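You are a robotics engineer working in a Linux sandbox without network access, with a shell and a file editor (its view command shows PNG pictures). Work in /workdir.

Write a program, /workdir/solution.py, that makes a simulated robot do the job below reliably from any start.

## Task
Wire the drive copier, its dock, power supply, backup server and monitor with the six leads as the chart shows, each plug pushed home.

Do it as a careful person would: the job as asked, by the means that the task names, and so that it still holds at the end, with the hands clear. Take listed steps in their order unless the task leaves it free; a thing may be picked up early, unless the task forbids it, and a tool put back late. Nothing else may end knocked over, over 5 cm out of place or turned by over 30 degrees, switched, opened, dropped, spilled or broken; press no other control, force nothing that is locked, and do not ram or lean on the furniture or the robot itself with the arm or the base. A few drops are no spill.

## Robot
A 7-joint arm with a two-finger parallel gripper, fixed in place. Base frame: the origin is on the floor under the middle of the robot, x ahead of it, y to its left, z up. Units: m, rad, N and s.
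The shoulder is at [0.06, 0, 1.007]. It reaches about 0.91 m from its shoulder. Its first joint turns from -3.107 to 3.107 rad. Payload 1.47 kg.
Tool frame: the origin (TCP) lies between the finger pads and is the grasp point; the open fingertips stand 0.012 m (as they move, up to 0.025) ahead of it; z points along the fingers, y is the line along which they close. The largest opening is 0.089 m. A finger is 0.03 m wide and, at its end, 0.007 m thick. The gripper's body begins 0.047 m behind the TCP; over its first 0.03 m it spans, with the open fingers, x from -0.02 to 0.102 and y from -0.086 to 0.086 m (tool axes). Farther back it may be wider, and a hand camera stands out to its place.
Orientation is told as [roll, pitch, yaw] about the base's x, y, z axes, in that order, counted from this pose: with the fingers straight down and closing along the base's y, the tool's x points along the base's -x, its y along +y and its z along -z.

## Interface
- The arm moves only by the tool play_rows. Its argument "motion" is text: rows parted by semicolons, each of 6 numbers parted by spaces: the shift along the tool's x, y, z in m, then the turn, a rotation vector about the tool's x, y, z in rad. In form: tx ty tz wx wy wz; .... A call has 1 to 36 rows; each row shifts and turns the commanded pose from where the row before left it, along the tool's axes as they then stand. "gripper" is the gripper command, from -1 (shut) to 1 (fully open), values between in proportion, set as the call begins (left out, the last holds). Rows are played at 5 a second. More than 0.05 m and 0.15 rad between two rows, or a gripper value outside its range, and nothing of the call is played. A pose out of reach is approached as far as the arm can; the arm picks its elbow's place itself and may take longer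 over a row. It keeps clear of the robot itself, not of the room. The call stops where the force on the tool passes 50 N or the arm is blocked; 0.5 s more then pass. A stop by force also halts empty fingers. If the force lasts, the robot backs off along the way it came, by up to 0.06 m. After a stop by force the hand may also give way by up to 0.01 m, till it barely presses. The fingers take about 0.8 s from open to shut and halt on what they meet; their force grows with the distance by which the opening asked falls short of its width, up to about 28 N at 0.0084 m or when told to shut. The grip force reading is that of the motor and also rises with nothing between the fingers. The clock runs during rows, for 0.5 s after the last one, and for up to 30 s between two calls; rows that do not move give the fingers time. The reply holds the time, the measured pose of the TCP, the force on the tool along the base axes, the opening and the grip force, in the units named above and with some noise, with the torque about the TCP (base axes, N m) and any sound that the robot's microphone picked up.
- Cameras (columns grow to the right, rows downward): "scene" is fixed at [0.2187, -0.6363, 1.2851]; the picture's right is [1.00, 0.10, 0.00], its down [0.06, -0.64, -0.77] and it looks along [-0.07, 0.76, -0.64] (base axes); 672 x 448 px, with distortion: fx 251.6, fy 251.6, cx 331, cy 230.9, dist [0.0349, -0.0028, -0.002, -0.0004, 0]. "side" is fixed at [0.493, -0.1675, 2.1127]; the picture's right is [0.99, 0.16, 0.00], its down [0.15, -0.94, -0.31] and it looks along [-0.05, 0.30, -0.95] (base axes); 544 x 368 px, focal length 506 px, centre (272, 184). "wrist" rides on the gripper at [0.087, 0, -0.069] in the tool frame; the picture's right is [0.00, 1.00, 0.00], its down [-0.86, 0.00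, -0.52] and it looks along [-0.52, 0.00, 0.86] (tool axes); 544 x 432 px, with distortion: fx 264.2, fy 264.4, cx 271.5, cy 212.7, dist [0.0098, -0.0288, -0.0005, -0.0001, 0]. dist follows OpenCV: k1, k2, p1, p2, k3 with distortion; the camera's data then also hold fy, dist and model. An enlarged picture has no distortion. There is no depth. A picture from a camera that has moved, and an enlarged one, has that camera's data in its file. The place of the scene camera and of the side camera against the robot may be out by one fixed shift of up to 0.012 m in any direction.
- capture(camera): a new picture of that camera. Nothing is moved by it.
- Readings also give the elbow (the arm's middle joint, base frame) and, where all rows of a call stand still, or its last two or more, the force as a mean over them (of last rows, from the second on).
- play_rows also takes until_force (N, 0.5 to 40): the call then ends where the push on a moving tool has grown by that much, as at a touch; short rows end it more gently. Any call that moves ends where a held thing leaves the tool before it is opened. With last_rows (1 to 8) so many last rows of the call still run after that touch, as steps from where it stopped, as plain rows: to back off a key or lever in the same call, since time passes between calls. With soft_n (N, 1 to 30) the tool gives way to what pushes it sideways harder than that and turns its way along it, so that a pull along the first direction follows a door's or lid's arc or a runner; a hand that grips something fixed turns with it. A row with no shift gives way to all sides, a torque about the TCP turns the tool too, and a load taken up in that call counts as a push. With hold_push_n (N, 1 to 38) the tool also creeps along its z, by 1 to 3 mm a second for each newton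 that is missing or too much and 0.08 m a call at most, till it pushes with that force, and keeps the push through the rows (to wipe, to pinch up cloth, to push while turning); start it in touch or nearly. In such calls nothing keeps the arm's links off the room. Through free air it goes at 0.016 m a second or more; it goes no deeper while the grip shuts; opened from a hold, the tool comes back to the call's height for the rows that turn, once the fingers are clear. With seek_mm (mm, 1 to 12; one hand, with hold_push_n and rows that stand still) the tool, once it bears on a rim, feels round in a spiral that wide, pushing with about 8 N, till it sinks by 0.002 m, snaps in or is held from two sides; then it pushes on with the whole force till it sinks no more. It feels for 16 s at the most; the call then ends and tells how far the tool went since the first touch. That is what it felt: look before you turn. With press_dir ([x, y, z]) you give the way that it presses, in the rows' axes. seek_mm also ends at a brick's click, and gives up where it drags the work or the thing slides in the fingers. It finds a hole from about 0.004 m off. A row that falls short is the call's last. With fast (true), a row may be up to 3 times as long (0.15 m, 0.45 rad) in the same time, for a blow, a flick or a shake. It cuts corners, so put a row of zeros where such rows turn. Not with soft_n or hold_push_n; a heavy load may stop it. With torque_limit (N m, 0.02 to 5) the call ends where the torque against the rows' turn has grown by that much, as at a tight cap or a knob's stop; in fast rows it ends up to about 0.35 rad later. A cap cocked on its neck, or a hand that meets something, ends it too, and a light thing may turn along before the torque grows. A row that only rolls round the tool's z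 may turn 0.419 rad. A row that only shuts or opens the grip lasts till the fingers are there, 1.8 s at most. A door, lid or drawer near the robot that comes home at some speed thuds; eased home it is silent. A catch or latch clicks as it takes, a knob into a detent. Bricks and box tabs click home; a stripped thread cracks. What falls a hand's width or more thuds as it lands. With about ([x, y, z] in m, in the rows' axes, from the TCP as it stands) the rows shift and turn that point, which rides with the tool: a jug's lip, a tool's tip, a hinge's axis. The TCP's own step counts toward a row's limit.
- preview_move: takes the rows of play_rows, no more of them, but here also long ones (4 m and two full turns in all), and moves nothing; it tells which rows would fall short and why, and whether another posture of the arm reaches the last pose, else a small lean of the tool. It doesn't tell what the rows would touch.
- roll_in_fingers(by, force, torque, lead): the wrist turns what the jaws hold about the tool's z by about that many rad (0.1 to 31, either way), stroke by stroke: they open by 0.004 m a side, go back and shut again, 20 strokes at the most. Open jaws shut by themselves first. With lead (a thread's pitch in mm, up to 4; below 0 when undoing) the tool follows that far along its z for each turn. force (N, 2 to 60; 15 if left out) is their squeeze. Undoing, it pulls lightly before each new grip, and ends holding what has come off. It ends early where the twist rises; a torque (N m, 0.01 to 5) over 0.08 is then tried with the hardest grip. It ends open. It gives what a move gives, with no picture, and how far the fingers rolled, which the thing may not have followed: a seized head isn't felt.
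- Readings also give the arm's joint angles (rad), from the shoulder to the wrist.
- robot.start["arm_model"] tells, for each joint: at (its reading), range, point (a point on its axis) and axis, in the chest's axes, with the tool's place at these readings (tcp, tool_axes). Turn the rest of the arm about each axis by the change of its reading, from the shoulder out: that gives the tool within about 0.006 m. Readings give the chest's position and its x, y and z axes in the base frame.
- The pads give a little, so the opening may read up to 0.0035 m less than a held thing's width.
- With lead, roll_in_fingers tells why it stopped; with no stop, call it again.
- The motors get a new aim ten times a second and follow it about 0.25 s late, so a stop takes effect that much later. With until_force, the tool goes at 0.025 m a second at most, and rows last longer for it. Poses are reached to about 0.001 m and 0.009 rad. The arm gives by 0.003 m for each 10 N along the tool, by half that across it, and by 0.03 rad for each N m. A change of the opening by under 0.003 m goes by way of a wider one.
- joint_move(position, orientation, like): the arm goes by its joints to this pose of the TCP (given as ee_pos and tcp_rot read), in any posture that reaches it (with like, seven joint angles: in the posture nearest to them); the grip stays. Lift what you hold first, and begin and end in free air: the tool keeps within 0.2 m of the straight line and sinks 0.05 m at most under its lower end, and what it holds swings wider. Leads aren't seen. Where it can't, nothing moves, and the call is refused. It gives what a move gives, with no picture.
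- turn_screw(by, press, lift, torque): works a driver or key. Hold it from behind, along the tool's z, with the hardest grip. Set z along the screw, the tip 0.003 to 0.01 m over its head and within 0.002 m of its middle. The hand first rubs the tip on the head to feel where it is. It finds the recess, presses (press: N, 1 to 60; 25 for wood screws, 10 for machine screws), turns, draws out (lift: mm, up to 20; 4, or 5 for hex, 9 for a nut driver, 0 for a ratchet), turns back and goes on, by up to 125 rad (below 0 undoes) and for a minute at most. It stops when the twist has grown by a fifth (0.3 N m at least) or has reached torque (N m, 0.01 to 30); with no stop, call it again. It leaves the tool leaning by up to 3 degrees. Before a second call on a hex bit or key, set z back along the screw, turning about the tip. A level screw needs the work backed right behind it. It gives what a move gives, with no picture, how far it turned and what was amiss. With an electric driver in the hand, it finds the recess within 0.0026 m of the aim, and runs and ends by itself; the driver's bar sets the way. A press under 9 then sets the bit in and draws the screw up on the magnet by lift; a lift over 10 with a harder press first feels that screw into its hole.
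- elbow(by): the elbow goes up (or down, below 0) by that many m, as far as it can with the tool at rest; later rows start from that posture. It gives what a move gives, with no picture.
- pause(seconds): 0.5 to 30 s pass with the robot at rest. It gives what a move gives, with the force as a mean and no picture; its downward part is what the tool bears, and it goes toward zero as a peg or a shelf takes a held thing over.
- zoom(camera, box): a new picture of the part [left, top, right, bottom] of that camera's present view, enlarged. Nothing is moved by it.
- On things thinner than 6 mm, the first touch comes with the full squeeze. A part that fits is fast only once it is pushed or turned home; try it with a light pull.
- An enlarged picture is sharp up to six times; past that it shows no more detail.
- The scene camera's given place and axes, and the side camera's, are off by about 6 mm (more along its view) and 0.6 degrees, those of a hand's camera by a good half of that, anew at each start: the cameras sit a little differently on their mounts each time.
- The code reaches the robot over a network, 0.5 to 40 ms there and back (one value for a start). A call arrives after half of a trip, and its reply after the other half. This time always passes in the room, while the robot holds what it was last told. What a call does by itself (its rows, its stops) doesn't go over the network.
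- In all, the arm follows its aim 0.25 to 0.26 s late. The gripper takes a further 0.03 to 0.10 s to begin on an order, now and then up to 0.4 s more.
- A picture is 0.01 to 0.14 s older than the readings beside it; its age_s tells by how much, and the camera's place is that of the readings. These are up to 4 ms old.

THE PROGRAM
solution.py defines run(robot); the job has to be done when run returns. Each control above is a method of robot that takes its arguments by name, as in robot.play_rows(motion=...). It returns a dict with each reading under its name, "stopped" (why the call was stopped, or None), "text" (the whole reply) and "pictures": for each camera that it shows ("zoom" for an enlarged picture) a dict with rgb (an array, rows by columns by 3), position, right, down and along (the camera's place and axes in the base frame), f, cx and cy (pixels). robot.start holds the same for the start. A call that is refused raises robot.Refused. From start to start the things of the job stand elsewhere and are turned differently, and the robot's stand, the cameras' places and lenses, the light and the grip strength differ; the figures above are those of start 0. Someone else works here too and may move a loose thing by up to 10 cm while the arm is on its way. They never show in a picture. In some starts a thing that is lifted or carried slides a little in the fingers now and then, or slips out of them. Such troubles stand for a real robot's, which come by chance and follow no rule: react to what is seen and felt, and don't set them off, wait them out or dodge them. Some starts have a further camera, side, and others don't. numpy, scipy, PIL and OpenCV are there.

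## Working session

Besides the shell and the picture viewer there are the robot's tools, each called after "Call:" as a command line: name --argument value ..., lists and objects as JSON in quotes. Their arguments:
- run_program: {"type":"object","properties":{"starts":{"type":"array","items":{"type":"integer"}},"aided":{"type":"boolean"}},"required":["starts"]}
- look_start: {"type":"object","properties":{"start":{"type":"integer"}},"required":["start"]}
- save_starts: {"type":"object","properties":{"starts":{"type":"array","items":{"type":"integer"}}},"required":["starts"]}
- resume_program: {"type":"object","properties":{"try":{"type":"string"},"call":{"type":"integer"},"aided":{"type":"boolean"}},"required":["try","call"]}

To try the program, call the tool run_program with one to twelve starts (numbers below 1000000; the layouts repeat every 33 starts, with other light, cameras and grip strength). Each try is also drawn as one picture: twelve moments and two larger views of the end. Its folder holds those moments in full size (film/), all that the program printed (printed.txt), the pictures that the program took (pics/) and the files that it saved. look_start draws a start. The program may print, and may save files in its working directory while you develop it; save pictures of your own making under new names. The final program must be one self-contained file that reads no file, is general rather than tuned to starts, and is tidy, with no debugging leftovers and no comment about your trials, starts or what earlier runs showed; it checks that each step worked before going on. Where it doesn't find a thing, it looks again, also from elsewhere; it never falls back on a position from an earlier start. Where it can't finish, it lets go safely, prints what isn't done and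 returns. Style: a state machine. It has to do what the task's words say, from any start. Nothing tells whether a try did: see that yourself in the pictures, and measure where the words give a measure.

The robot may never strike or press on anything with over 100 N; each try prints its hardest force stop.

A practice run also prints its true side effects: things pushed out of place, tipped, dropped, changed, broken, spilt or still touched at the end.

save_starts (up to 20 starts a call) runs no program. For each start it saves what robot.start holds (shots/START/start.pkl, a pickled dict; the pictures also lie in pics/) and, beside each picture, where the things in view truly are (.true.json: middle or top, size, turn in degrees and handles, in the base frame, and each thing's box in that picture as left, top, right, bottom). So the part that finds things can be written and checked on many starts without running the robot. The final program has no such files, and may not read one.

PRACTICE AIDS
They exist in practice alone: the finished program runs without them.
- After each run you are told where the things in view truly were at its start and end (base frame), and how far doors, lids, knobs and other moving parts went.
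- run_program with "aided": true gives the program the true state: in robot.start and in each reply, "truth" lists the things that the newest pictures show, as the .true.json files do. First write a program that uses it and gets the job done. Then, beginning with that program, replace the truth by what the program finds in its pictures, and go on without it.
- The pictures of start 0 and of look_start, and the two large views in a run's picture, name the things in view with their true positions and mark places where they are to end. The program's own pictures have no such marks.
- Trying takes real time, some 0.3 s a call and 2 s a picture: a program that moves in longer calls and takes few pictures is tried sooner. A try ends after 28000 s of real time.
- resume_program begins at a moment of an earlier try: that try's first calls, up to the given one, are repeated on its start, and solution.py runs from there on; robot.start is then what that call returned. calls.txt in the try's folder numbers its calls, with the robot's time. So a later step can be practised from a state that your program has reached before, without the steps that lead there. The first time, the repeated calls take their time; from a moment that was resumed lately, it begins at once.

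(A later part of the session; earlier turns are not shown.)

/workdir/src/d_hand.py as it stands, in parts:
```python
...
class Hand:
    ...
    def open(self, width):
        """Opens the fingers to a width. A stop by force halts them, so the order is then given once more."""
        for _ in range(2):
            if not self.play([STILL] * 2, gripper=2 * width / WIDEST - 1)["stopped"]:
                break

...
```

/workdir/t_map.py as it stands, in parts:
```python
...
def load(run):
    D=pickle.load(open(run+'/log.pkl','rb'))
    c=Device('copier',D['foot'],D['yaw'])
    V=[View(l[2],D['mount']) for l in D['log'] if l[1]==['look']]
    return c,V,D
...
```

Call:
run_program --starts '[222,223,224,225,226,227,228,229,230,231,232,233]'

```text
start 222: the program ran to its end; ended at 2378 s after 1452 calls; force stops 0; side effects: none; picture: runs/041_start222/film.png
truly, at the start (base frame, m): red lead middle [0.304, 0.439, 0.743]; red plug middle [0.17, 0.526, 0.745], turned 50.0 degrees; red plug middle [0.204, 0.566, 0.745], turned 50.0 degrees; green lead middle [0.216, 0.366, 0.742]; green plug middle [0.058, 0.403, 0.745], turned 68.0 degrees; green plug middle [0.078, 0.451, 0.745], turned 68.0 degrees; white lead middle [0.518, 0.095, 0.743]; white plug middle [0.442, 0.163, 0.746], turned 33.0 degrees; white plug middle [0.485, 0.192, 0.746], turned 33.0 degrees; black lead middle [0.478, 0.0, 0.743]; black plug middle [0.389, 0.051, 0.746], turned 46.0 degrees; black plug middle [0.426, 0.088, 0.746], turned 46.0 degrees; yellow lead middle [0.691, -0.05, 0.743]; yellow plug middle [0.609, 0.036, 0.746], turned 31.0 degrees; yellow plug middle [0.653, 0.063, 0.746], turned 31.0 degrees; purple lead middle [0.665, -0.129, 0.743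]
truly, at the end (base frame, m): red lead middle [0.321, 0.387, 0.752]; red plug middle [0.218, 0.579, 0.774], turned -45.0 degrees; red plug middle [0.487, 0.31, 0.773], turned -44.0 degrees; green lead middle [0.328, 0.339, 0.764]; green plug middle [0.253, 0.544, 0.774], turned -45.0 degrees; green plug middle [0.522, 0.275, 0.774], turned -45.0 degrees; white lead middle [0.262, 0.401, 0.759]; white plug middle [0.289, 0.508, 0.774], turned -44.0 degrees; white plug middle [0.351, 0.446, 0.774], turned -45.0 degrees; black lead middle [0.358, 0.324, 0.761]; black plug middle [0.389, 0.408, 0.774], turned -45.0 degrees; black plug middle [0.452, 0.345, 0.773], turned -45.0 degrees; yellow lead middle [0.537, 0.107, 0.758]; yellow plug middle [0.559, 0.241, 0.774], turned -45.0 degrees; yellow plug middle [0.672, 0.128, 0.774], turned -45.0 degrees; purple lead middle [0.595, 0.078, 0.764]

start 223: the program ran to its end; ended at 1079 s after 698 calls; force stops 0; side effects: none; picture: runs/041_start223/film.png
truly, at the start (base frame, m): red lead middle [0.48, 0.0, 0.743]; red plug middle [0.421, 0.144, 0.745], turned 23.0 degrees; red plug middle [0.469, 0.165, 0.745], turned 23.0 degrees; green lead middle [0.38, -0.007, 0.742]; green plug middle [0.29, 0.128, 0.745], turned 24.0 degrees; green plug middle [0.337, 0.149, 0.745], turned 24.0 degrees; white lead middle [0.42, -0.356, 0.743]; white plug middle [0.393, -0.28, 0.746], turned 11.0 degrees; white plug middle [0.444, -0.27, 0.746], turned 11.0 degrees; black lead middle [0.28, -0.324, 0.743]; black plug middle [0.28, -0.222, 0.746], turned -15.0 degrees; black plug middle [0.33, -0.235, 0.746], turned -15.0 degrees; yellow lead middle [0.475, -0.522, 0.743]; yellow plug middle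 [0.421, -0.416, 0.747], turned 14.0 degrees; yellow plug middle [0.471, -0.403, 0.746], turned 14.0 degrees; purple lead middle [0.322, -0.561, 0.743]
truly, at the end (base frame, m): red lead middle [0.452, -0.063, 0.755]; red plug middle [0.512, 0.155, 0.775], turned 90.0 degrees; red plug middle [0.513, -0.225, 0.775], turned -90.0 degrees; green lead middle [0.425, -0.097, 0.761]; green plug middle [0.513, 0.105, 0.773], turned -90.0 degrees; green plug middle [0.513, -0.275, 0.773], turned -91.0 degrees; white lead middle [0.448, -0.003, 0.76]; white plug middle [0.514, 0.055, 0.774], turned -90.0 degrees; white plug middle [0.514, -0.033, 0.774], turned -90.0 degrees; black lead middle [0.419, -0.147, 0.762]; black plug middle [0.514, -0.087, 0.774], turned -90.0 degrees; black plug middle [0.514, -0.175, 0.774], turned -90.0 degrees; yellow lead middle [0.406, -0.408, 0.757]; yellow plug middle [0.516, -0.325, 0.774], turned -90.0 degrees; yellow plug middle [0.516, -0.485, 0.774], turned -90.0 degrees; purple lead middle [0.4, -0.497, 0.755]

start 224: the program ran to its end; ended at 1494 s after 1007 calls; force stops 0; side effects: none; picture: runs/041_start224/film.png
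truly, at the start (base frame, m): red lead middle [0.316, 0.388, 0.742]; red plug middle [0.204, 0.504, 0.745], turned 35.0 degrees; red plug middle [0.246, 0.534, 0.745], turned 35.0 degrees; green lead middle [0.195, 0.456, 0.742]; green plug middle [0.145, 0.589, 0.745], turned 34.0 degrees; green plug middle [0.188, 0.618, 0.745], turned 34.0 degrees; white lead middle [0.545, 0.177, 0.743]; white plug middle [0.446, 0.206, 0.746], turned 59.0 degrees; white plug middle [0.473, 0.25, 0.746], turned 59.0 degrees; black lead middle [0.425, 0.129, 0.743]; black plug middle [0.341, 0.188, 0.746], turned 40.0 degrees; black plug middle [0.38, 0.222, 0.746], turned 40.0 degrees; yellow lead middle [0.719, 0.086, 0.743]; yellow plug middle [0.61, 0.116, 0.746], turned 73.0 degrees; yellow plug middle [0.63, 0.169, 0.746], turned 70.0 degrees; purple lead middle [0.647, -0.007, 0.743]
truly, at the end (base frame, m): red lead middle [0.277, 0.431, 0.756]; red plug middle [0.218, 0.649, 0.774], turned -44.0 degrees; red plug middle [0.487, 0.381, 0.774], turned -45.0 degrees; green lead middle [0.291, 0.425, 0.767]; green plug middle [0.253, 0.614, 0.774], turned -45.0 degrees; green plug middle [0.522, 0.345, 0.774], turned -45.0 degrees; white lead middle [0.273, 0.465, 0.76]; white plug middle [0.289, 0.578, 0.774], turned -43.0 degrees; white plug middle [0.351, 0.516, 0.773], turned -46.0 degrees; black lead middle [0.368, 0.384, 0.773]; black plug middle [0.389, 0.478, 0.774], turned -45.0 degrees; black plug middle [0.452, 0.416, 0.774], turned -45.0 degrees; yellow lead middle [0.536, 0.18, 0.756]; yellow plug middle [0.559, 0.311, 0.774], turned -45.0 degrees; yellow plug middle [0.672, 0.198, 0.774], turned -45.0 degrees; purple lead middle [0.586, 0.143, 0.763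]

start 225: the program ran to its end; ended at 2771 s after 1695 calls; force stops 0; side effects: none; picture: runs/041_start225/film.png
truly, at the start (base frame, m): red lead middle [0.336, 0.487, 0.742]; red plug middle [0.209, 0.588, 0.745], turned 43.0 degrees; red plug middle [0.247, 0.623, 0.745], turned 42.0 degrees; green lead middle [0.191, 0.545, 0.742]; green plug middle [0.057, 0.635, 0.745], turned 47.0 degrees; green plug middle [0.092, 0.673, 0.745], turned 47.0 degrees; white lead middle [0.54, 0.361, 0.743]; white plug middle [0.44, 0.383, 0.746], turned 65.0 degrees; white plug middle [0.462, 0.429, 0.746], turned 62.0 degrees; black lead middle [0.425, 0.23, 0.743]; black plug middle [0.347, 0.297, 0.746], turned 34.0 degrees; black plug middle [0.39, 0.326, 0.746], turned 34.0 degrees; yellow lead middle [0.676, 0.155, 0.744]; yellow plug middle [0.594, 0.241, 0.746], turned 33.0 degrees; yellow plug middle [0.637, 0.269, 0.746], turned 30.0 degrees; purple lead middle [0.626, 0.114, 0.744]
truly, at the end (base frame, m): red lead middle [0.301, 0.525, 0.755]; red plug middle [0.218, 0.72, 0.774], turned -45.0 degrees; red plug middle [0.486, 0.452, 0.773], turned -47.0 degrees; green lead middle [0.316, 0.49, 0.77]; green plug middle [0.253, 0.685, 0.775], turned -45.0 degrees; green plug middle [0.522, 0.416, 0.773], turned -45.0 degrees; white lead middle [0.256, 0.547, 0.758]; white plug middle [0.289, 0.65, 0.774], turned -45.0 degrees; white plug middle [0.351, 0.587, 0.774], turned -45.0 degrees; black lead middle [0.357, 0.446, 0.756]; black plug middle [0.389, 0.549, 0.773], turned -45.0 degrees; black plug middle [0.452, 0.487, 0.774], turned -45.0 degrees; yellow lead middle [0.559, 0.281, 0.767]; yellow plug middle [0.559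, 0.382, 0.774], turned -45.0 degrees; yellow plug middle [0.672, 0.269, 0.774], turned -45.0 degrees; purple lead middle [0.6, 0.192, 0.757]

start 226: the program ran to its end; ended at 1412 s after 946 calls; force stops 0; side effects: none; picture: runs/041_start226/film.png
truly, at the start (base frame, m): red lead middle [0.372, 0.429, 0.744]; red plug middle [0.254, 0.54, 0.746], turned 37.0 degrees; red plug middle [0.3, 0.574, 0.746], turned 36.0 degrees; green lead middle [0.32, 0.517, 0.742]; green plug middle [0.163, 0.554, 0.745], turned 68.0 degrees; green plug middle [0.182, 0.602, 0.745], turned 67.0 degrees; white lead middle [0.632, 0.245, 0.743]; white plug middle [0.53, 0.257, 0.746], turned 69.0 degrees; white plug middle [0.548, 0.305, 0.746], turned 69.0 degrees; black lead middle [0.565, 0.091, 0.743]; black plug middle [0.493, 0.104, 0.746], turned 69.0 degrees; black plug middle [0.511, 0.152, 0.746], turned 69.0 degrees; yellow lead middle [0.828, 0.024, 0.744]; yellow plug middle [0.715, 0.058, 0.746], turned 61.0 degrees; yellow plug middle [0.739, 0.104, 0.746], turned 60.0 degrees; purple lead middle [0.736, 0.049, 0.743]
truly, at the end (base frame, m): red lead middle [0.428, 0.426, 0.77]; red plug middle [0.324, 0.614, 0.774], turned -44.0 degrees; red plug middle [0.592, 0.345, 0.774], turned -47.0 degrees; green lead middle [0.429, 0.405, 0.766]; green plug middle [0.359, 0.579, 0.773], turned 135.0 degrees; green plug middle [0.628, 0.31, 0.774], turned -45.0 degrees; white lead middle [0.364, 0.439, 0.757]; white plug middle [0.395, 0.543, 0.774], turned -43.0 degrees; white plug middle [0.457, 0.481, 0.774], turned -45.0 degrees; black lead middle [0.488, 0.359, 0.759]; black plug middle [0.495, 0.443, 0.775], turned -45.0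 degrees; black plug middle [0.558, 0.381, 0.774], turned -45.0 degrees; yellow lead middle [0.695, 0.131, 0.763]; yellow plug middle [0.665, 0.276, 0.774], turned -44.0 degrees; yellow plug middle [0.778, 0.163, 0.773], turned -44.0 degrees; purple lead middle [0.722, 0.082, 0.763]

start 227: the program ran to its end; ended at 1114 s after 672 calls; force stops 0; side effects: none; picture: runs/041_start227/film.png
truly, at the start (base frame, m): red lead middle [0.474, 0.381, 0.742]; red plug middle [0.354, 0.489, 0.745], turned 39.0 degrees; red plug middle [0.394, 0.522, 0.745], turned 39.0 degrees; green lead middle [0.297, 0.36, 0.742]; green plug middle [0.166, 0.455, 0.745], turned 45.0 degrees; green plug middle [0.202, 0.491, 0.745], turned 45.0 degrees; white lead middle [0.581, 0.243, 0.744]; white plug middle [0.492, 0.271, 0.746], turned 74.0 degrees; white plug middle [0.507, 0.321, 0.746], turned 73.0 degrees; black lead middle [0.616, 0.171, 0.744]; black plug middle [0.554, 0.242, 0.746], turned 40.0 degrees; black plug middle [0.594, 0.275, 0.746], turned 40.0 degrees; yellow lead middle [0.771, 0.053, 0.743]; yellow plug middle [0.672, 0.118, 0.746], turned 44.0 degrees; yellow plug middle [0.709, 0.154, 0.746], turned 44.0 degrees; purple lead middle [0.734, -0.083, 0.743]
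truly, at the end (base frame, m): red lead middle [0.384, 0.411, 0.752]; red plug middle [0.324, 0.614, 0.774], turned -45.0 degrees; red plug middle [0.593, 0.346, 0.774], turned -45.0 degrees; green lead middle [0.407, 0.356, 0.755]; green plug middle [0.36, 0.579, 0.774], turned -45.0 degrees; green plug middle [0.628, 0.31, 0.774], turned -45.0 degrees; white lead middle [0.365, 0.442, 0.757]; white plug middle [0.395, 0.543, 0.774], turned -44.0 degrees; white plug middle [0.457, 0.481, 0.774], turned -45.0 degrees; black lead middle [0.449, 0.357, 0.759]; black plug middle [0.495, 0.443, 0.773], turned -45.0 degrees; black plug middle [0.558, 0.381, 0.774], turned -45.0 degrees; yellow lead middle [0.647, 0.139, 0.758]; yellow plug middle [0.665, 0.276, 0.774], turned -45.0 degrees; yellow plug middle [0.778, 0.163, 0.774], turned -45.0 degrees; purple lead middle [0.703, 0.074, 0.755]

start 228: the program ran to its end; ended at 1039 s after 647 calls; force stops 0; side effects: none; picture: runs/041_start228/film.png
truly, at the start (base frame, m): red lead middle [0.352, 0.409, 0.742]; red plug middle [0.239, 0.514, 0.745], turned 51.0 degrees; red plug middle [0.272, 0.555, 0.745], turned 52.0 degrees; green lead middle [0.26, 0.315, 0.742]; green plug middle [0.148, 0.432, 0.745], turned 34.0 degrees; green plug middle [0.191, 0.461, 0.745], turned 34.0 degrees; white lead middle [0.641, 0.105, 0.743]; white plug middle [0.59, 0.158, 0.746], turned 30.0 degrees; white plug middle [0.635, 0.184, 0.746], turned 30.0 degrees; black lead middle [0.523, 0.027, 0.743]; black plug middle [0.442, 0.09, 0.746], turned 37.0 degrees; black plug middle [0.484, 0.121, 0.746], turned 37.0 degrees; yellow lead middle [0.755, -0.015, 0.743]; yellow plug middle [0.655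, 0.05, 0.747], turned 44.0 degrees; yellow plug middle [0.692, 0.086, 0.746], turned 44.0 degrees; purple lead middle [0.697, -0.139, 0.743]
truly, at the end (base frame, m): red lead middle [0.422, 0.353, 0.759]; red plug middle [0.324, 0.543, 0.773], turned -45.0 degrees; red plug middle [0.593, 0.274, 0.774], turned -45.0 degrees; green lead middle [0.407, 0.285, 0.753]; green plug middle [0.36, 0.508, 0.774], turned -45.0 degrees; green plug middle [0.628, 0.239, 0.773], turned -46.0 degrees; white lead middle [0.395, 0.444, 0.776]; white plug middle [0.394, 0.471, 0.772], turned 138.0 degrees; white plug middle [0.456, 0.411, 0.775], turned -47.0 degrees; black lead middle [0.461, 0.271, 0.757]; black plug middle [0.495, 0.372, 0.774], turned -45.0 degrees; black plug middle [0.558, 0.31, 0.774], turned -44.0 degrees; yellow lead middle [0.649, 0.067, 0.757]; yellow plug middle [0.665, 0.205, 0.774], turned -44.0 degrees; yellow plug middle [0.778, 0.092, 0.774], turned -44.0 degrees; purple lead middle [0.703, 0.004, 0.756]

start 229: the program ran to its end; ended at 1102 s after 703 calls; force stops 0; side effects: none; picture: runs/041_start229/film.png
truly, at the start (base frame, m): red lead middle [0.314, 0.412, 0.742]; red plug middle [0.198, 0.486, 0.745], turned 79.0 degrees; red plug middle [0.208, 0.537, 0.745], turned 79.0 degrees; green lead middle [0.263, 0.259, 0.742]; green plug middle [0.146, 0.371, 0.745], turned 37.0 degrees; green plug middle [0.187, 0.402, 0.745], turned 37.0 degrees; white lead middle [0.549, 0.186, 0.743]; white plug middle [0.451, 0.216, 0.746], turned 58.0 degrees; white plug middle [0.479, 0.261, 0.746], turned 58.0 degrees; black lead middle [0.427, 0.013, 0.743]; black plug middle [0.362, 0.091, 0.746], turned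 25.0 degrees; black plug middle [0.409, 0.113, 0.746], turned 25.0 degrees; yellow lead middle [0.74, -0.046, 0.743]; yellow plug middle [0.635, 0.011, 0.746], turned 49.0 degrees; yellow plug middle [0.669, 0.05, 0.746], turned 49.0 degrees; purple lead middle [0.56, -0.148, 0.741]
truly, at the end (base frame, m): red lead middle [0.313, 0.338, 0.753]; red plug middle [0.253, 0.543, 0.773], turned -44.0 degrees; red plug middle [0.522, 0.275, 0.774], turned -45.0 degrees; green lead middle [0.335, 0.285, 0.753]; green plug middle [0.289, 0.508, 0.774], turned -45.0 degrees; green plug middle [0.557, 0.239, 0.773], turned -47.0 degrees; white lead middle [0.312, 0.444, 0.758]; white plug middle [0.324, 0.473, 0.774], turned -45.0 degrees; white plug middle [0.387, 0.411, 0.774], turned -45.0 degrees; black lead middle [0.39, 0.271, 0.758]; black plug middle [0.425, 0.372, 0.774], turned -45.0 degrees; black plug middle [0.487, 0.31, 0.774], turned -45.0 degrees; yellow lead middle [0.577, 0.068, 0.756]; yellow plug middle [0.594, 0.205, 0.773], turned -45.0 degrees; yellow plug middle [0.708, 0.092, 0.774], turned -45.0 degrees; purple lead middle [0.632, 0.004, 0.756]

start 230: the program ran to its end; ended at 959 s after 593 calls; force stops 0; side effects: none; picture: runs/041_start230/film.png
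truly, at the start (base frame, m): red lead middle [0.385, 0.343, 0.742]; red plug middle [0.254, 0.439, 0.745], turned 44.0 degrees; red plug middle [0.291, 0.476, 0.745], turned 44.0 degrees; green lead middle [0.292, 0.287, 0.742]; green plug middle [0.171, 0.394, 0.745], turned 39.0 degrees; green plug middle [0.211, 0.427, 0.745], turned 39.0 degrees; white lead middle [0.664, 0.172, 0.743]; white plug middle [0.57, 0.189, 0.746], turned 75.0 degrees; white plug middle [0.584, 0.239, 0.746], turned 75.0 degrees; black lead middle [0.601, 0.073, 0.743]; black plug middle [0.498, 0.069, 0.746], turned 78.0 degrees; black plug middle [0.509, 0.12, 0.746], turned 78.0 degrees; yellow lead middle [0.808, -0.01, 0.743]; yellow plug middle [0.701, 0.044, 0.746], turned 50.0 degrees; yellow plug middle [0.735, 0.084, 0.746], turned 50.0 degrees; purple lead middle [0.691, -0.059, 0.743]
truly, at the end (base frame, m): red lead middle [0.412, 0.383, 0.754]; red plug middle [0.289, 0.579, 0.774], turned -45.0 degrees; red plug middle [0.557, 0.31, 0.773], turned -47.0 degrees; green lead middle [0.37, 0.321, 0.752]; green plug middle [0.324, 0.543, 0.773], turned -45.0 degrees; green plug middle [0.593, 0.274, 0.773], turned -45.0 degrees; white lead middle [0.324, 0.428, 0.764]; white plug middle [0.36, 0.508, 0.774], turned 135.0 degrees; white plug middle [0.422, 0.446, 0.774], turned -147.0 degrees; black lead middle [0.435, 0.321, 0.758]; black plug middle [0.46, 0.408, 0.774], turned -45.0 degrees; black plug middle [0.522, 0.345, 0.774], turned -44.0 degrees; yellow lead middle [0.612, 0.103, 0.757]; yellow plug middle [0.63, 0.241, 0.774], turned -45.0 degrees; yellow plug middle [0.743, 0.128, 0.774], turned -45.0 degrees; purple lead middle [0.668, 0.039, 0.755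]

start 231: the program ran to its end; ended at 1072 s after 677 calls; force stops 0; side effects: none; picture: runs/041_start231/film.png
truly, at the start (base frame, m): red lead middle [0.399, 0.411, 0.742]; red plug middle [0.275, 0.507, 0.745], turned 54.0 degrees; red plug middle [0.306, 0.549, 0.745], turned 54.0 degrees; green lead middle [0.256, 0.407, 0.742]; green plug middle [0.125, 0.501, 0.745], turned 45.0 degrees; green plug middle [0.162, 0.538, 0.745], turned 45.0 degrees; white lead middle [0.596, 0.291, 0.743]; white plug middle [0.505, 0.338, 0.746], turned 48.0 degrees; white plug middle [0.54, 0.377, 0.746], turned 48.0 degrees; black lead middle [0.549, 0.138, 0.745]; black plug middle [0.473, 0.131, 0.746], turned 58.0 degrees; black plug middle [0.501, 0.175, 0.746], turned 58.0 degrees; yellow lead middle [0.776, 0.113, 0.743]; yellow plug middle [0.676, 0.146, 0.746], turned 79.0 degrees; yellow plug middle [0.686, 0.197, 0.746], turned 79.0 degrees; purple lead middle [0.618, -0.024, 0.743]
truly, at the end (base frame, m): red lead middle [0.372, 0.453, 0.759]; red plug middle [0.289, 0.649, 0.774], turned -45.0 degrees; red plug middle [0.556, 0.381, 0.775], turned -47.0 degrees; green lead middle [0.371, 0.392, 0.754]; green plug middle [0.324, 0.614, 0.773], turned -45.0 degrees; green plug middle [0.593, 0.345, 0.773], turned -45.0 degrees; white lead middle [0.312, 0.536, 0.763]; white plug middle [0.36, 0.579, 0.774], turned -45.0 degrees; white plug middle [0.42, 0.517, 0.774], turned -49.0 degrees; black lead middle [0.456, 0.393, 0.768]; black plug middle [0.46, 0.479, 0.774], turned -45.0 degrees; black plug middle [0.522, 0.416, 0.774], turned -45.0 degrees; yellow lead middle [0.631, 0.182, 0.76]; yellow plug middle [0.743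, 0.198, 0.774], turned -45.0 degrees; yellow plug middle [0.63, 0.311, 0.774], turned -45.0 degrees; purple lead middle [0.669, 0.108, 0.756]

start 232: the program ran to its end; ended at 1079 s after 686 calls; force stops 0; side effects: none; picture: runs/041_start232/film.png
truly, at the start (base frame, m): red lead middle [0.438, -0.129, 0.742]; red plug middle [0.42, 0.033, 0.745], turned -9.0 degrees; red plug middle [0.472, 0.025, 0.745], turned -9.0 degrees; green lead middle [0.36, 0.045, 0.742]; green plug middle [0.338, 0.206, 0.745], turned -2.0 degrees; green plug middle [0.39, 0.204, 0.745], turned -2.0 degrees; white lead middle [0.414, -0.361, 0.743]; white plug middle [0.395, -0.261, 0.746], turned -4.0 degrees; white plug middle [0.447, -0.264, 0.746], turned -4.0 degrees; black lead middle [0.32, -0.274, 0.743]; black plug middle [0.337, -0.173, 0.746], turned -24.0 degrees; black plug middle [0.384, -0.194, 0.746], turned -24.0 degrees; yellow lead middle [0.477, -0.597, 0.744]; yellow plug middle [0.41, -0.502, 0.746], turned 26.0 degrees; yellow plug middle [0.457, -0.479, 0.746], turned 26.0 degrees; purple lead middle [0.374, -0.533, 0.743]
truly, at the end (base frame, m): red lead middle [0.43, -0.044, 0.753]; red plug middle [0.513, 0.155, 0.774], turned -90.0 degrees; red plug middle [0.513, -0.224, 0.774], turned -91.0 degrees; green lead middle [0.416, -0.078, 0.767]; green plug middle [0.513, 0.105, 0.774], turned -89.0 degrees; green plug middle [0.514, -0.275, 0.774], turned -90.0 degrees; white lead middle [0.418, 0.004, 0.758]; white plug middle [0.514, 0.055, 0.774], turned -89.0 degrees; white plug middle [0.514, -0.033, 0.774], turned -90.0 degrees; black lead middle [0.418, -0.139, 0.756]; black plug middle [0.514, -0.087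, 0.774], turned -90.0 degrees; black plug middle [0.513, -0.175, 0.773], turned -89.0 degrees; yellow lead middle [0.407, -0.411, 0.756]; yellow plug middle [0.516, -0.325, 0.774], turned -89.0 degrees; yellow plug middle [0.516, -0.485, 0.774], turned -90.0 degrees; purple lead middle [0.4, -0.499, 0.756]

start 233: the program ran to its end; ended at 1302 s after 827 calls; force stops 1, the hardest at 178 N; side effects: none; picture: runs/041_start233/film.png
truly, at the start (base frame, m): red lead middle [0.413, 0.266, 0.742]; red plug middle [0.278, 0.321, 0.745], turned 81.0 degrees; red plug middle [0.286, 0.373, 0.745], turned 81.0 degrees; green lead middle [0.243, 0.212, 0.742]; green plug middle [0.14, 0.337, 0.745], turned 30.0 degrees; green plug middle [0.185, 0.363, 0.745], turned 30.0 degrees; white lead middle [0.691, 0.067, 0.763]; white plug middle [0.623, 0.055, 0.746], turned 80.0 degrees; white plug middle [0.633, 0.106, 0.746], turned 80.0 degrees; black lead middle [0.488, 0.027, 0.743]; black plug middle [0.407, 0.09, 0.746], turned 38.0 degrees; black plug middle [0.448, 0.122, 0.746], turned 38.0 degrees; yellow lead middle [0.788, -0.097, 0.743]; yellow plug middle [0.686, -0.035, 0.746], turned 46.0 degrees; yellow plug middle [0.722, 0.002, 0.746], turned 46.0 degrees; purple lead middle [0.727, -0.234, 0.743]
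truly, at the end (base frame, m): red lead middle [0.443, 0.278, 0.753]; red plug middle [0.324, 0.472, 0.773], turned -43.0 degrees; red plug middle [0.593, 0.204, 0.774], turned -45.0 degrees; green lead middle [0.407, 0.215, 0.751]; green plug middle [0.36, 0.437, 0.773], turned -45.0 degrees; green plug middle [0.628, 0.169, 0.773], turned -46.0 degrees; white lead middle [0.403, 0.37, 0.771]; white plug middle [0.395, 0.402, 0.773], turned -134.0 degrees; white plug middle [0.457, 0.34, 0.774], turned -46.0 degrees; black lead middle [0.46, 0.201, 0.757]; black plug middle [0.495, 0.302, 0.774], turned -45.0 degrees; black plug middle [0.558, 0.239, 0.773], turned -45.0 degrees; yellow lead middle [0.648, -0.003, 0.756]; yellow plug middle [0.665, 0.135, 0.774], turned -45.0 degrees; yellow plug middle [0.778, 0.021, 0.774], turned -45.0 degrees; purple lead middle [0.704, -0.068, 0.756]
```

```bash
cd /workdir; for d in runs/041_start2*; do echo "$d: $(cat $d/printed.txt | head -5)"; done; ls runs/041_start233 runs/041_start233/film; head -5 runs/041_start233/calls.txt; ls runs/041_start233/pics | wc -l; ls runs/041_start233/pics | head; grep -iv "play_rows$\|zoom$\|pause$\|joint_move$\|capture$" runs/041_start233/calls.txt | head
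```

```text
runs/041_start222: 
runs/041_start223: 
runs/041_start224: 
runs/041_start225: 
runs/041_start226: 
runs/041_start227: 
runs/041_start228: 
runs/041_start229: 
runs/041_start230: 
runs/041_start231: 
runs/041_start232: 
runs/041_start233: 
runs/041_start233:
calls.txt
film
film.png
pics
printed.txt
solution.py

runs/041_start233/film:
00_0s.png
01_39s.png
02_88s.png
03_137s.png
04_211s.png
05_292s.png
06_456s.png
07_631s.png
08_778s.png
09_909s.png
10_1123s.png
11_1302s.png
1 3.5 s joint_move
2 4.5 s pause
3 4.5 s capture
4 6.5 s joint_move
5 7.7 s play_rows
318
000_scene.json
000_scene.png
000_side.json
000_side.png
000_wrist.json
000_wrist.png
003_wrist.json
003_wrist.png
008_zoom.json
008_zoom.png
```

View /workdir/runs/041_start233/film.png

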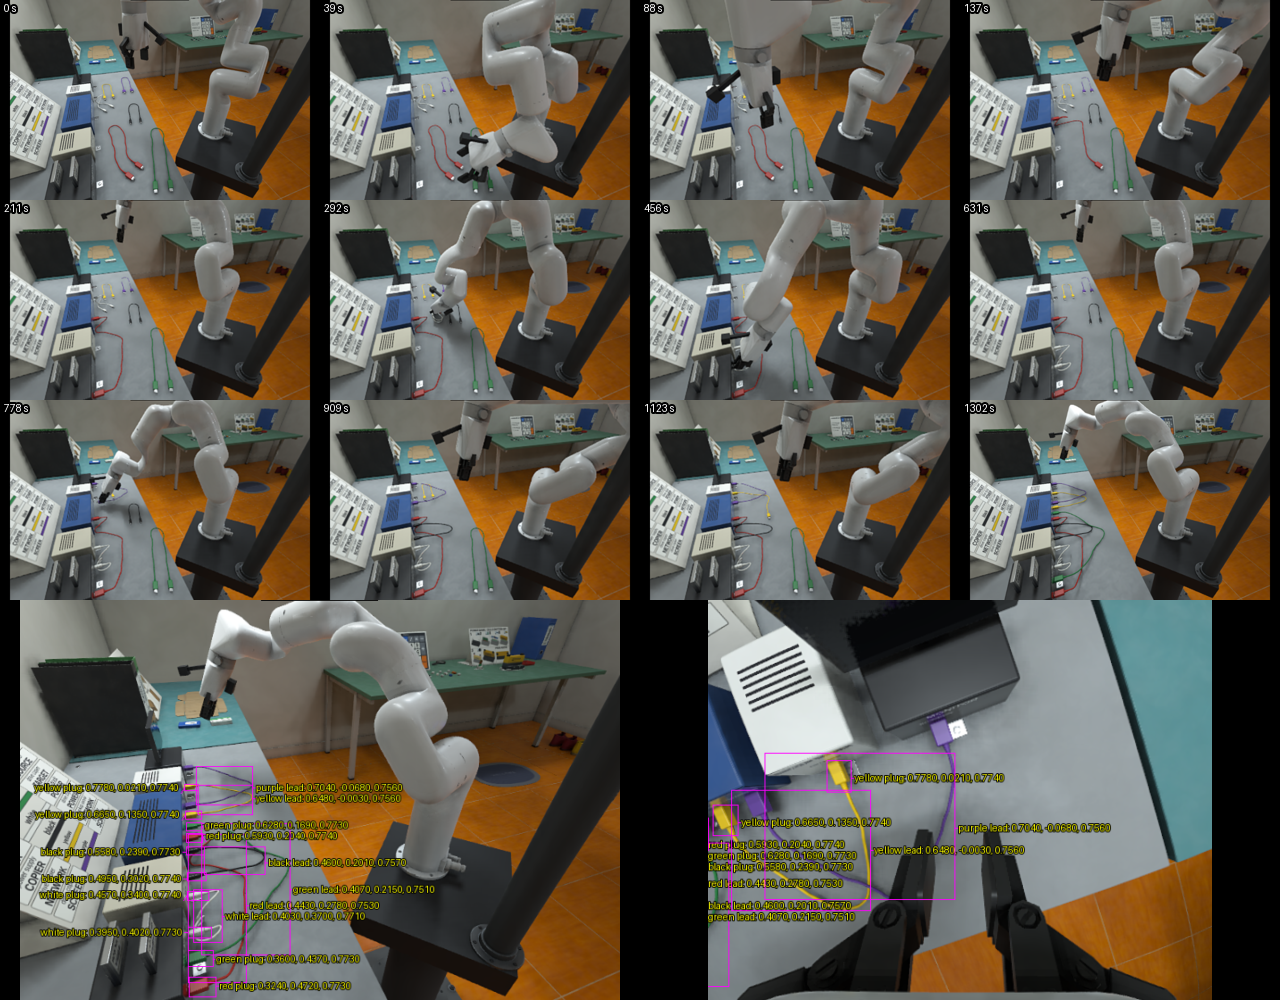

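```bash
cd /workdir && cat src/x_dev.py src/x_job.py; cat mkres2.py; cat seq.py; cat off.py; cat chk.sh
```

```text
import pickle as _pk, time as _tm, traceback as _tb
np.set_printoptions(suppress=True,linewidth=220,precision=4)
_LOG=[]
def out(*a):
    with open('dev.txt','a') as f: print(*a,file=f)
class Spy:
    def __init__(s,r): s.r=r; s.start=r.start; s.Refused=r.Refused; s.n=0; s.truth=None; s.last=r.start
    def __getattr__(s,name):
        f=getattr(s.r,name)
        def g(**k):
            import sys
            fr=sys._getframe(1); names=[]
            while fr and len(names)<4 and fr.f_code.co_name not in('run','run0'):
                if fr.f_code.co_name not in('play','<listcomp>','<genexpr>'): names.append(fr.f_code.co_name)
                fr=fr.f_back
            try: r=f(**k)
            except s.Refused as e:
                out('   REFUSED',name,'<'.join(names),str(e)[:300]); raise
            s.n+=1
            if 'truth' in r: s.truth=r['truth']
            if name not in('zoom','capture','preview_move'): s.last=r
            extra=[l[:170] for l in r['text'].split('\n') if l.split(':')[0] not in ('time','ee_pos','tcp_rot','force','ft_torque','width','grip_force','joint angles','elbow','chest position','chest axes','mean force','stops so far') and 'joints allow' not in l and 'changed by as much' not in l and name not in('zoom','capture')]
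            if name in('zoom','capture'):
                _LOG.append((s.n,names,dict(list(r['pictures'].values())[0]),s.last['ee_pos'],s.last['tcp_rot'],s.last['width']))
                out('   #%d'%s.n,name,'<'.join(names),'pic',len(_LOG)-1)
            elif name!='pause' or 'give_way' in names:
                out('   #%d'%s.n,name,'<'.join(names),'t',r['time'],'p',r['ee_pos'],'F',r['force'],*(['M',r.get('mean force')] if name=='pause' else []),'w',r['width'],'q',np.round(r['joint angles'],1),'STOP' if r['stopped'] else '',extra or '')
            return r
        return g
def save(**k): _pk.dump(dict(log=_LOG,**k),open('log.pkl','wb'))
def _f(a,k=1e3,d=1): return '('+' '.join('%.*f'%(d,v*k) for v in np.ravel(a))+')'
def _pl(job,p):
    return '%s %s yaw %.0f pitch %.0f roll %.0f fit %.2f'%(p.colour,_f(job.row.to_row(p.middle)),np.degrees(wrap(p.yaw-job.row.yaw)),np.degrees(np.arcsin(p.axes[2,0])),np.degrees(np.arcsin(p.axes[2,1])),p.fit)+' side'*p.on_side
_mih=Job.measure_in_hand
def _m(self):
    r=_mih(self); h=self.held
    out('  = inhand vs held: d',_f(h.axes.T@(r.middle-h.middle)),'pitch %.1f'%-np.degrees(turn_vector(h.axes.T@r.axes)[1]),'fit %.2f'%r.fit,'w %.1f'%(1e3*self.hand.width)); return r
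Job.measure_in_hand=_m
_ga=Job.plugs_at
def _g(self,d):
    r=_ga(self,d); out('  = gaps',d.name,' | '.join('%s %.1f y%.0f f%.2f'%(k[1],self.gap(k,p)*1e3,np.degrees(wrap(p.yaw-self.row.yaw)),p.fit) for k,p in r.items())); return r
Job.plugs_at=_g
_rh=Job.rock_home
def _r(self):
    p=self.plug_in_hand(); g=(self.plug_at_home(self.port).middle-p.middle)@self.row.inward; r=_rh(self); out('  = rock from %.1f'%(g*1e3),r); self.story+='k'; return r
Job.rock_home=_r
_bb=Planner.by_body
def _b(self,limit,sway):
    t=_tm.time(); r=_bb(self,limit,sway); e=entanglement(self.sheets,self.plug)
    if e>0.1 or r is None: out('  = by_body limit %.1f tangle %.2f'%(limit,e),r is not None,'%.0fs'%(_tm.time()-t))
    return r
Planner.by_body=_b
def _truth(job,robot):
    T=getattr(robot,'truth',None)
    if not T: return ''
    T=[t for t in T if t['name']==job.plug.colour+' plug']
    if not T: return ''
    t=min(T,key=lambda t:np.linalg.norm(np.array(t['centre'])-job.plug.middle))
    return ' TRUE %s tilt %s'%(_f(job.row.to_row(np.array(t['centre']))),t.get('tilt'))
def _plan(job):
    pl=job.plan; g=pl.grasp; s=g.style
    out('  = plan tilt %.0f skew %.0f roll %.0f flip %d along %.0f open %.0f cost %.1f'%(*np.degrees([s.tilt,s.skew,s.roll]),s.flipped,1e3*s.along,1e3*g.opening,g.cost),
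        'pull at %s by %s'%(_f(job.row.to_row(g.plug.middle)[:2],1e3,0),_f(job.row.to_row(job.row.foot+pl.pull)[:2],1e3,0)) if pl.pull is not None else 'direct' if pl.place is None else 'via '+_pl(job,pl.place))
RES=None
def _resume(robot):
    R=RES[min(RES,key=lambda t:abs(t-robot.start['time']))]
    st=dict(robot.start); st['pictures']=robot.capture(camera='wrist')['pictures']; st['arm_model']=R['model']; st['chest position']=R['chest']; robot.start=st
    job=Job(robot); job.hand.mount=np.array(R['mount']); c=Device('copier',R['foot'],R['yaw'])
    job.devices={n:Device(n,*R['devs'][n]) if R['devs'] else Device(n,c.foot+DEVICES[n][0]*c.right,c.yaw) for n in DEVICES}; job.row=job.devices['copier']
    if R.get('map'):
        job.hand.mount=np.zeros(6); job.devices=map_fronts(job.hand,c); job.row=job.devices['copier']
    job.seated=set(R['seated'])
    job.plugged=set(job.seated)
    job.plan=None
    if R['only']:
        for port in PORTS:
            if PORTS[port][0]!=R['only']: job.tries[port]=99
    return job,R
def run(robot):
    robot=Spy(robot); marks=[]; t0=_tm.time(); k=-1; R={}
    if RES: job,R=_resume(robot); state=job.survey
    else: job=Job(robot); state=job.find_row
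    job.story=''
    try:
        while state is not None:
            if R.get('only') and (k>=R['most'] and state.__name__=='grasp' or '+' in job.story and R['one']): break
            name=state.__name__; out('STATE',name,'#%d'%robot.n,'pic',len(_LOG),'real %.0f'%(_tm.time()-t0)); marks.append((name,len(_LOG),robot.n))
            state=state(); nxt=state and state.__name__; k+=name=='survey'
            if name=='survey' and nxt=='choose' or name=='search': out('  = loose',' | '.join('%s%s%.0f/%.2f'%(p.colour[0].upper() if p.on_side else p.colour[0],_f(job.row.to_row(p.middle)[:2],1e3,0),np.degrees(wrap(p.yaw-job.row.yaw)),p.fit) for ps in job.loose.values() for p in ps))
            if name=='choose' and nxt=='inspect': out('  = chose',_pl(job,job.plug),job.port)
            if name=='choose' and nxt!='verify': job.story+=' %s%s'%(k,PORTS[job.port][0])
            if name in('search','choose','stir') and nxt=='grasp': _plan(job)
            if name=='inspect':
                if nxt=='grasp': out('  = plug',_pl(job,job.plug),_truth(job,robot)); _plan(job)
                else: job.story+='?'; out('  = no plug or no plan',_pl(job,job.plug))
            if name=='rethink' and nxt=='carry': _plan(job)
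            if name=='grasp' and nxt in('give_up','rethink'): out('  = grasp failed w %.1f dz %.1f'%(1e3*job.hand.width,1e3*(job.hand.position[2]-job.plan.grasp.position[2])))
            if name=='reseat': out('  = reseat',job.port,_pl(job,job.plug))
            if name=='push':
                p=job.plug_in_hand(); out('  = nose',_f(job.row.to_row(p.middle+HALF_BODY*p.axes[:,0])-job.row.to_row(job.socket(job.port))),'->',nxt)
            job.story+={'lay_down':'T' if job.plug and job.plug.on_side else 'L','release':'+','give_up':'x','put_back':'B','push':'p','pull_cable':'C','search':'S','stir':'Z','verify':' V','reseat':'R','rethink':'~','find_row':'F'}.get(name,'')
    except Exception:
        out(_tb.format_exc()); job.story+=' CRASH'
    out('STORY',len(job.seated),job.story); print(len(job.seated),re.sub(r' \d+\wp\+','.',job.story))
    for l in _LOG: l[2]['rgb']=cv2.imencode('.jpg',l[2]['rgb'],[1,95])[1]
    save(foot=job.row and job.row.foot,yaw=job.row and job.row.yaw,mount=job.hand.mount,marks=marks,devs=job.devices and {n:(d.foot.tolist(),float(d.yaw)) for n,d in job.devices.items()})
import re
# mkres2.py RUN:call:port,port ... : dev build that can resume runs of the final build
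import sys,subprocess
subprocess.run('./mk.sh')
from off import *
RES={}
for a in sys.argv[1:]:
    run,call,miss=a.split(':'); R=mapping(run); miss=[tuple(m.split('.')) for m in miss.split(',') if m]
    t=float(open(f'runs/{run}/calls.txt').read().split('\n')[int(call)-1].split()[1])
    RES[t]=dict(R,seated=sorted(set(PORTS)-set(miss)),only='',most=99,one=False,map=False)
open('solution.py','a').write('RES=%r\n'%RES)
import sys,glob,cv2,numpy as np,os,json
run=sys.argv[1]; a,b=int(sys.argv[2]),int(sys.argv[3]); lo=float(sys.argv[4]); hi=float(sys.argv[5]); step=int(sys.argv[6]) if len(sys.argv)>6 else 1
size=int(sys.argv[7]) if len(sys.argv)>7 else 260
fs=sorted(glob.glob(f'runs/{run}/pics/*.png'),key=lambda f:int(os.path.basename(f).split('_')[0]))
calls={int(l.split()[0]):l.split()[1] for l in open(f'runs/{run}/calls.txt')}
ims=[];last=-99
for f in fs:
    n=int(os.path.basename(f).split('_')[0])
    if a<=n<=b:
        j=json.load(open(f[:-3]+'json'))
        if lo<=j['f']<=hi and n-last>=step:
            last=n
            im=cv2.imread(f); s=size/max(im.shape[:2]); im=cv2.resize(im,None,fx=s,fy=s,interpolation=cv2.INTER_AREA)
            t=np.zeros((size,size,3),np.uint8); t[:im.shape[0],:im.shape[1]]=im
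            cv2.putText(t,f'{n} {calls.get(n)}s',(3,14),0,0.45,(0,255,255),1); ims.append(t)
cols=max(1,1560//size)
while len(ims)%cols: ims.append(np.zeros_like(ims[0]))
cv2.imwrite('v/a.png',np.vstack([np.hstack(ims[i:i+cols]) for i in range(0,len(ims),cols)])); print(len(ims))
# offline tools for runs of the final build
import sys,glob,os,json,pickle,cv2,numpy as np
import final as S
from final import *
np.set_printoptions(suppress=True,precision=4,linewidth=200)
def pic(run,n):
    f=glob.glob(f'runs/{run}/pics/{n:03d}_*.png')[0]; j=json.load(open(f[:-3]+'json')); j['rgb']=cv2.imread(f)[...,::-1].copy(); return j
def nums(run): return sorted(int(os.path.basename(f).split('_')[0]) for f in glob.glob(f'runs/{run}/pics/*.png'))
def startof(run):
    n=int(run.split('start')[1]); return pickle.load(open('shots/%d/start.pkl'%(n if os.path.exists('shots/%d'%n) else n%33),'rb'))
def mapping(run):
    p=f'runs/{run}/map.pkl'
    if os.path.exists(p): return pickle.load(open(p,'rb'))
    ns=[n for n in nums(run) if n>0]; st=startof(run); sh=Chain(st).shoulder
    caps=[n for n in ns if glob.glob(f'runs/{run}/pics/{n:03d}_wrist.png')]; zs=[n for n in ns if n>caps[-1]][:14]
    v=View(pic(run,caps[-1])); t=spot_copier([v],sh); cop=fit_copier(v,t,yaw_of(t-sh))
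    class Hd: mount=np.zeros(6)
    h=Hd(); it=iter(zs)
    S.view_front=lambda hand,dev,side,steep: dev.views.append(View(pic(run,next(it)),hand.mount))
    devs=S.map_fronts(h,cop)
    R=dict(model=st['arm_model'],chest=list(st['chest position']),mount=h.mount.tolist(),foot=devs['copier'].foot.tolist(),yaw=float(devs['copier'].yaw),devs={n:(d.foot.tolist(),float(d.yaw)) for n,d in devs.items()})
    pickle.dump(R,open(p,'wb')); return R
def job_for(run,missing):
    R=mapping(run); st=startof(run)
    class Rb: start=st
    job=Job(Rb()); job.hand.mount=np.array(R['mount']); job.devices={n:Device(n,*R['devs'][n]) for n in DEVICES}; job.row=job.devices['copier']
    job.seated=set(PORTS)-set(missing); job.plugged=set(job.seated); return job
def view(job,run,n): return View(pic(run,n),job.hand.mount)
def pl(job,p): return '%s %s yaw %.0f pitch %.0f roll %.0f fit %.2f%s'%(p.colour,np.round(1e3*job.row.to_row(p.middle),1),np.degrees(wrap(p.yaw-job.row.yaw)),np.degrees(p.pitch),np.degrees(p.roll),p.fit,' side'*p.on_side)
for d in runs/$1*; do echo -n "${d:5} pops $(grep -c 'heard:.*pop' $d/dev.txt) lost $(grep -c 'left th' $d/dev.txt) thud $(grep -c 'thud' $d/dev.txt) short $(grep -c "robot's body" $d/dev.txt) | "; grep '= gaps' $d/dev.txt | tail -5 | sed 's/.*gaps //' | grep -oP ' -?\d+\.\d y-?\d+ f[\d.]+' | awk '{printf "%s ", $1}'; echo; done
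```

```bash
cd /workdir && cat > tl.py <<'E'
import sys,glob,json,numpy as np
run=sys.argv[1]; prev=0; line=''
for l in open(f'runs/{run}/calls.txt'):
    n,t,_,name=l.split(); n=int(n); t=float(t); d=t-prev; prev=t
    if name in('zoom','capture'):
        j=json.load(open(glob.glob(f'runs/{run}/pics/{n:03d}_*.json')[0]))
        line+=' [z%d f%.0f]'%(n,j['f'])
        if j['f']<520: print(line); line='%.0fs'%t
    else: line+=' %s%.1f'%({'play_rows':'','pause':'w','joint_move':'J'}[name],d) if name!='pause' else ' w'
print(line)
E
python3 tl.py 041_start233 | grep -vP '^\d+s \[z\d+ f\d+\]$' | cut -c1-420; python3 -c "
import json;print(json.load(open('/workdir/runs/041_start233/pics/008_zoom.json')))"
```

```text
 J3.5 w [z3 f264]
{'position': [0.4651, 0.1621, 0.9348], 'right': [0.099, -0.9951, 0.0012], 'down': [-0.918, -0.0918, -0.3859], 'along': [0.384, 0.0371, -0.9226], 'f': 355.7, 'cx': 340.2, 'cy': 363.9, 'age_s': 0.112}Traceback (most recent call last):
  File "/workdir/tl.py", line 6, in <module>
    j=json.load(open(glob.glob(f'runs/{run}/pics/{n:03d}_*.json')[0]))
                     ~~~~~~~~~~~~~~~~~~~~~~~~~~~~~~~~~~~~~~~~~~~~^^^
IndexError: list index out of range
```

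```bash
cd /workdir && sed -n 1,16p runs/041_start233/calls.txt; ls runs/041_start233/pics | grep json | tr '\n' ' ' | cut -c1-600
```

```text
1 3.5 s joint_move
2 4.5 s pause
3 4.5 s capture
4 6.5 s joint_move
5 7.7 s play_rows
6 8.7 s pause
7 8.7 s zoom
8 10.1 s play_rows
9 12.2 s joint_move
10 13.6 s play_rows
11 14.6 s pause
12 14.6 s zoom
13 16.0 s play_rows
14 18.2 s joint_move
15 19.1 s play_rows
16 20.1 s pause
000_scene.json 000_side.json 000_wrist.json 003_wrist.json 008_zoom.json 014_zoom.json 020_zoom.json 027_zoom.json 035_zoom.json 041_zoom.json 047_zoom.json 053_zoom.json 059_zoom.json 065_zoom.json 070_zoom.json 071_zoom.json 074_zoom.json 075_zoom.json 080_zoom.json 100_zoom.json 110_zoom.json 111_zoom.json 114_zoom.json 115_zoom.json 120_zoom.json 125_zoom.json 140_zoom.json 149_zoom.json 150_zoom.json 154_zoom.json 155_zoom.json 159_zoom.json 165_zoom.json 196_zoom.json 197_zoom.json 200_zoom.json 201_zoom.json 206_zoom.json 211_zoom.json 225_zoom.json 235_zoom.json 236_zoom.json 239_zoom.
```

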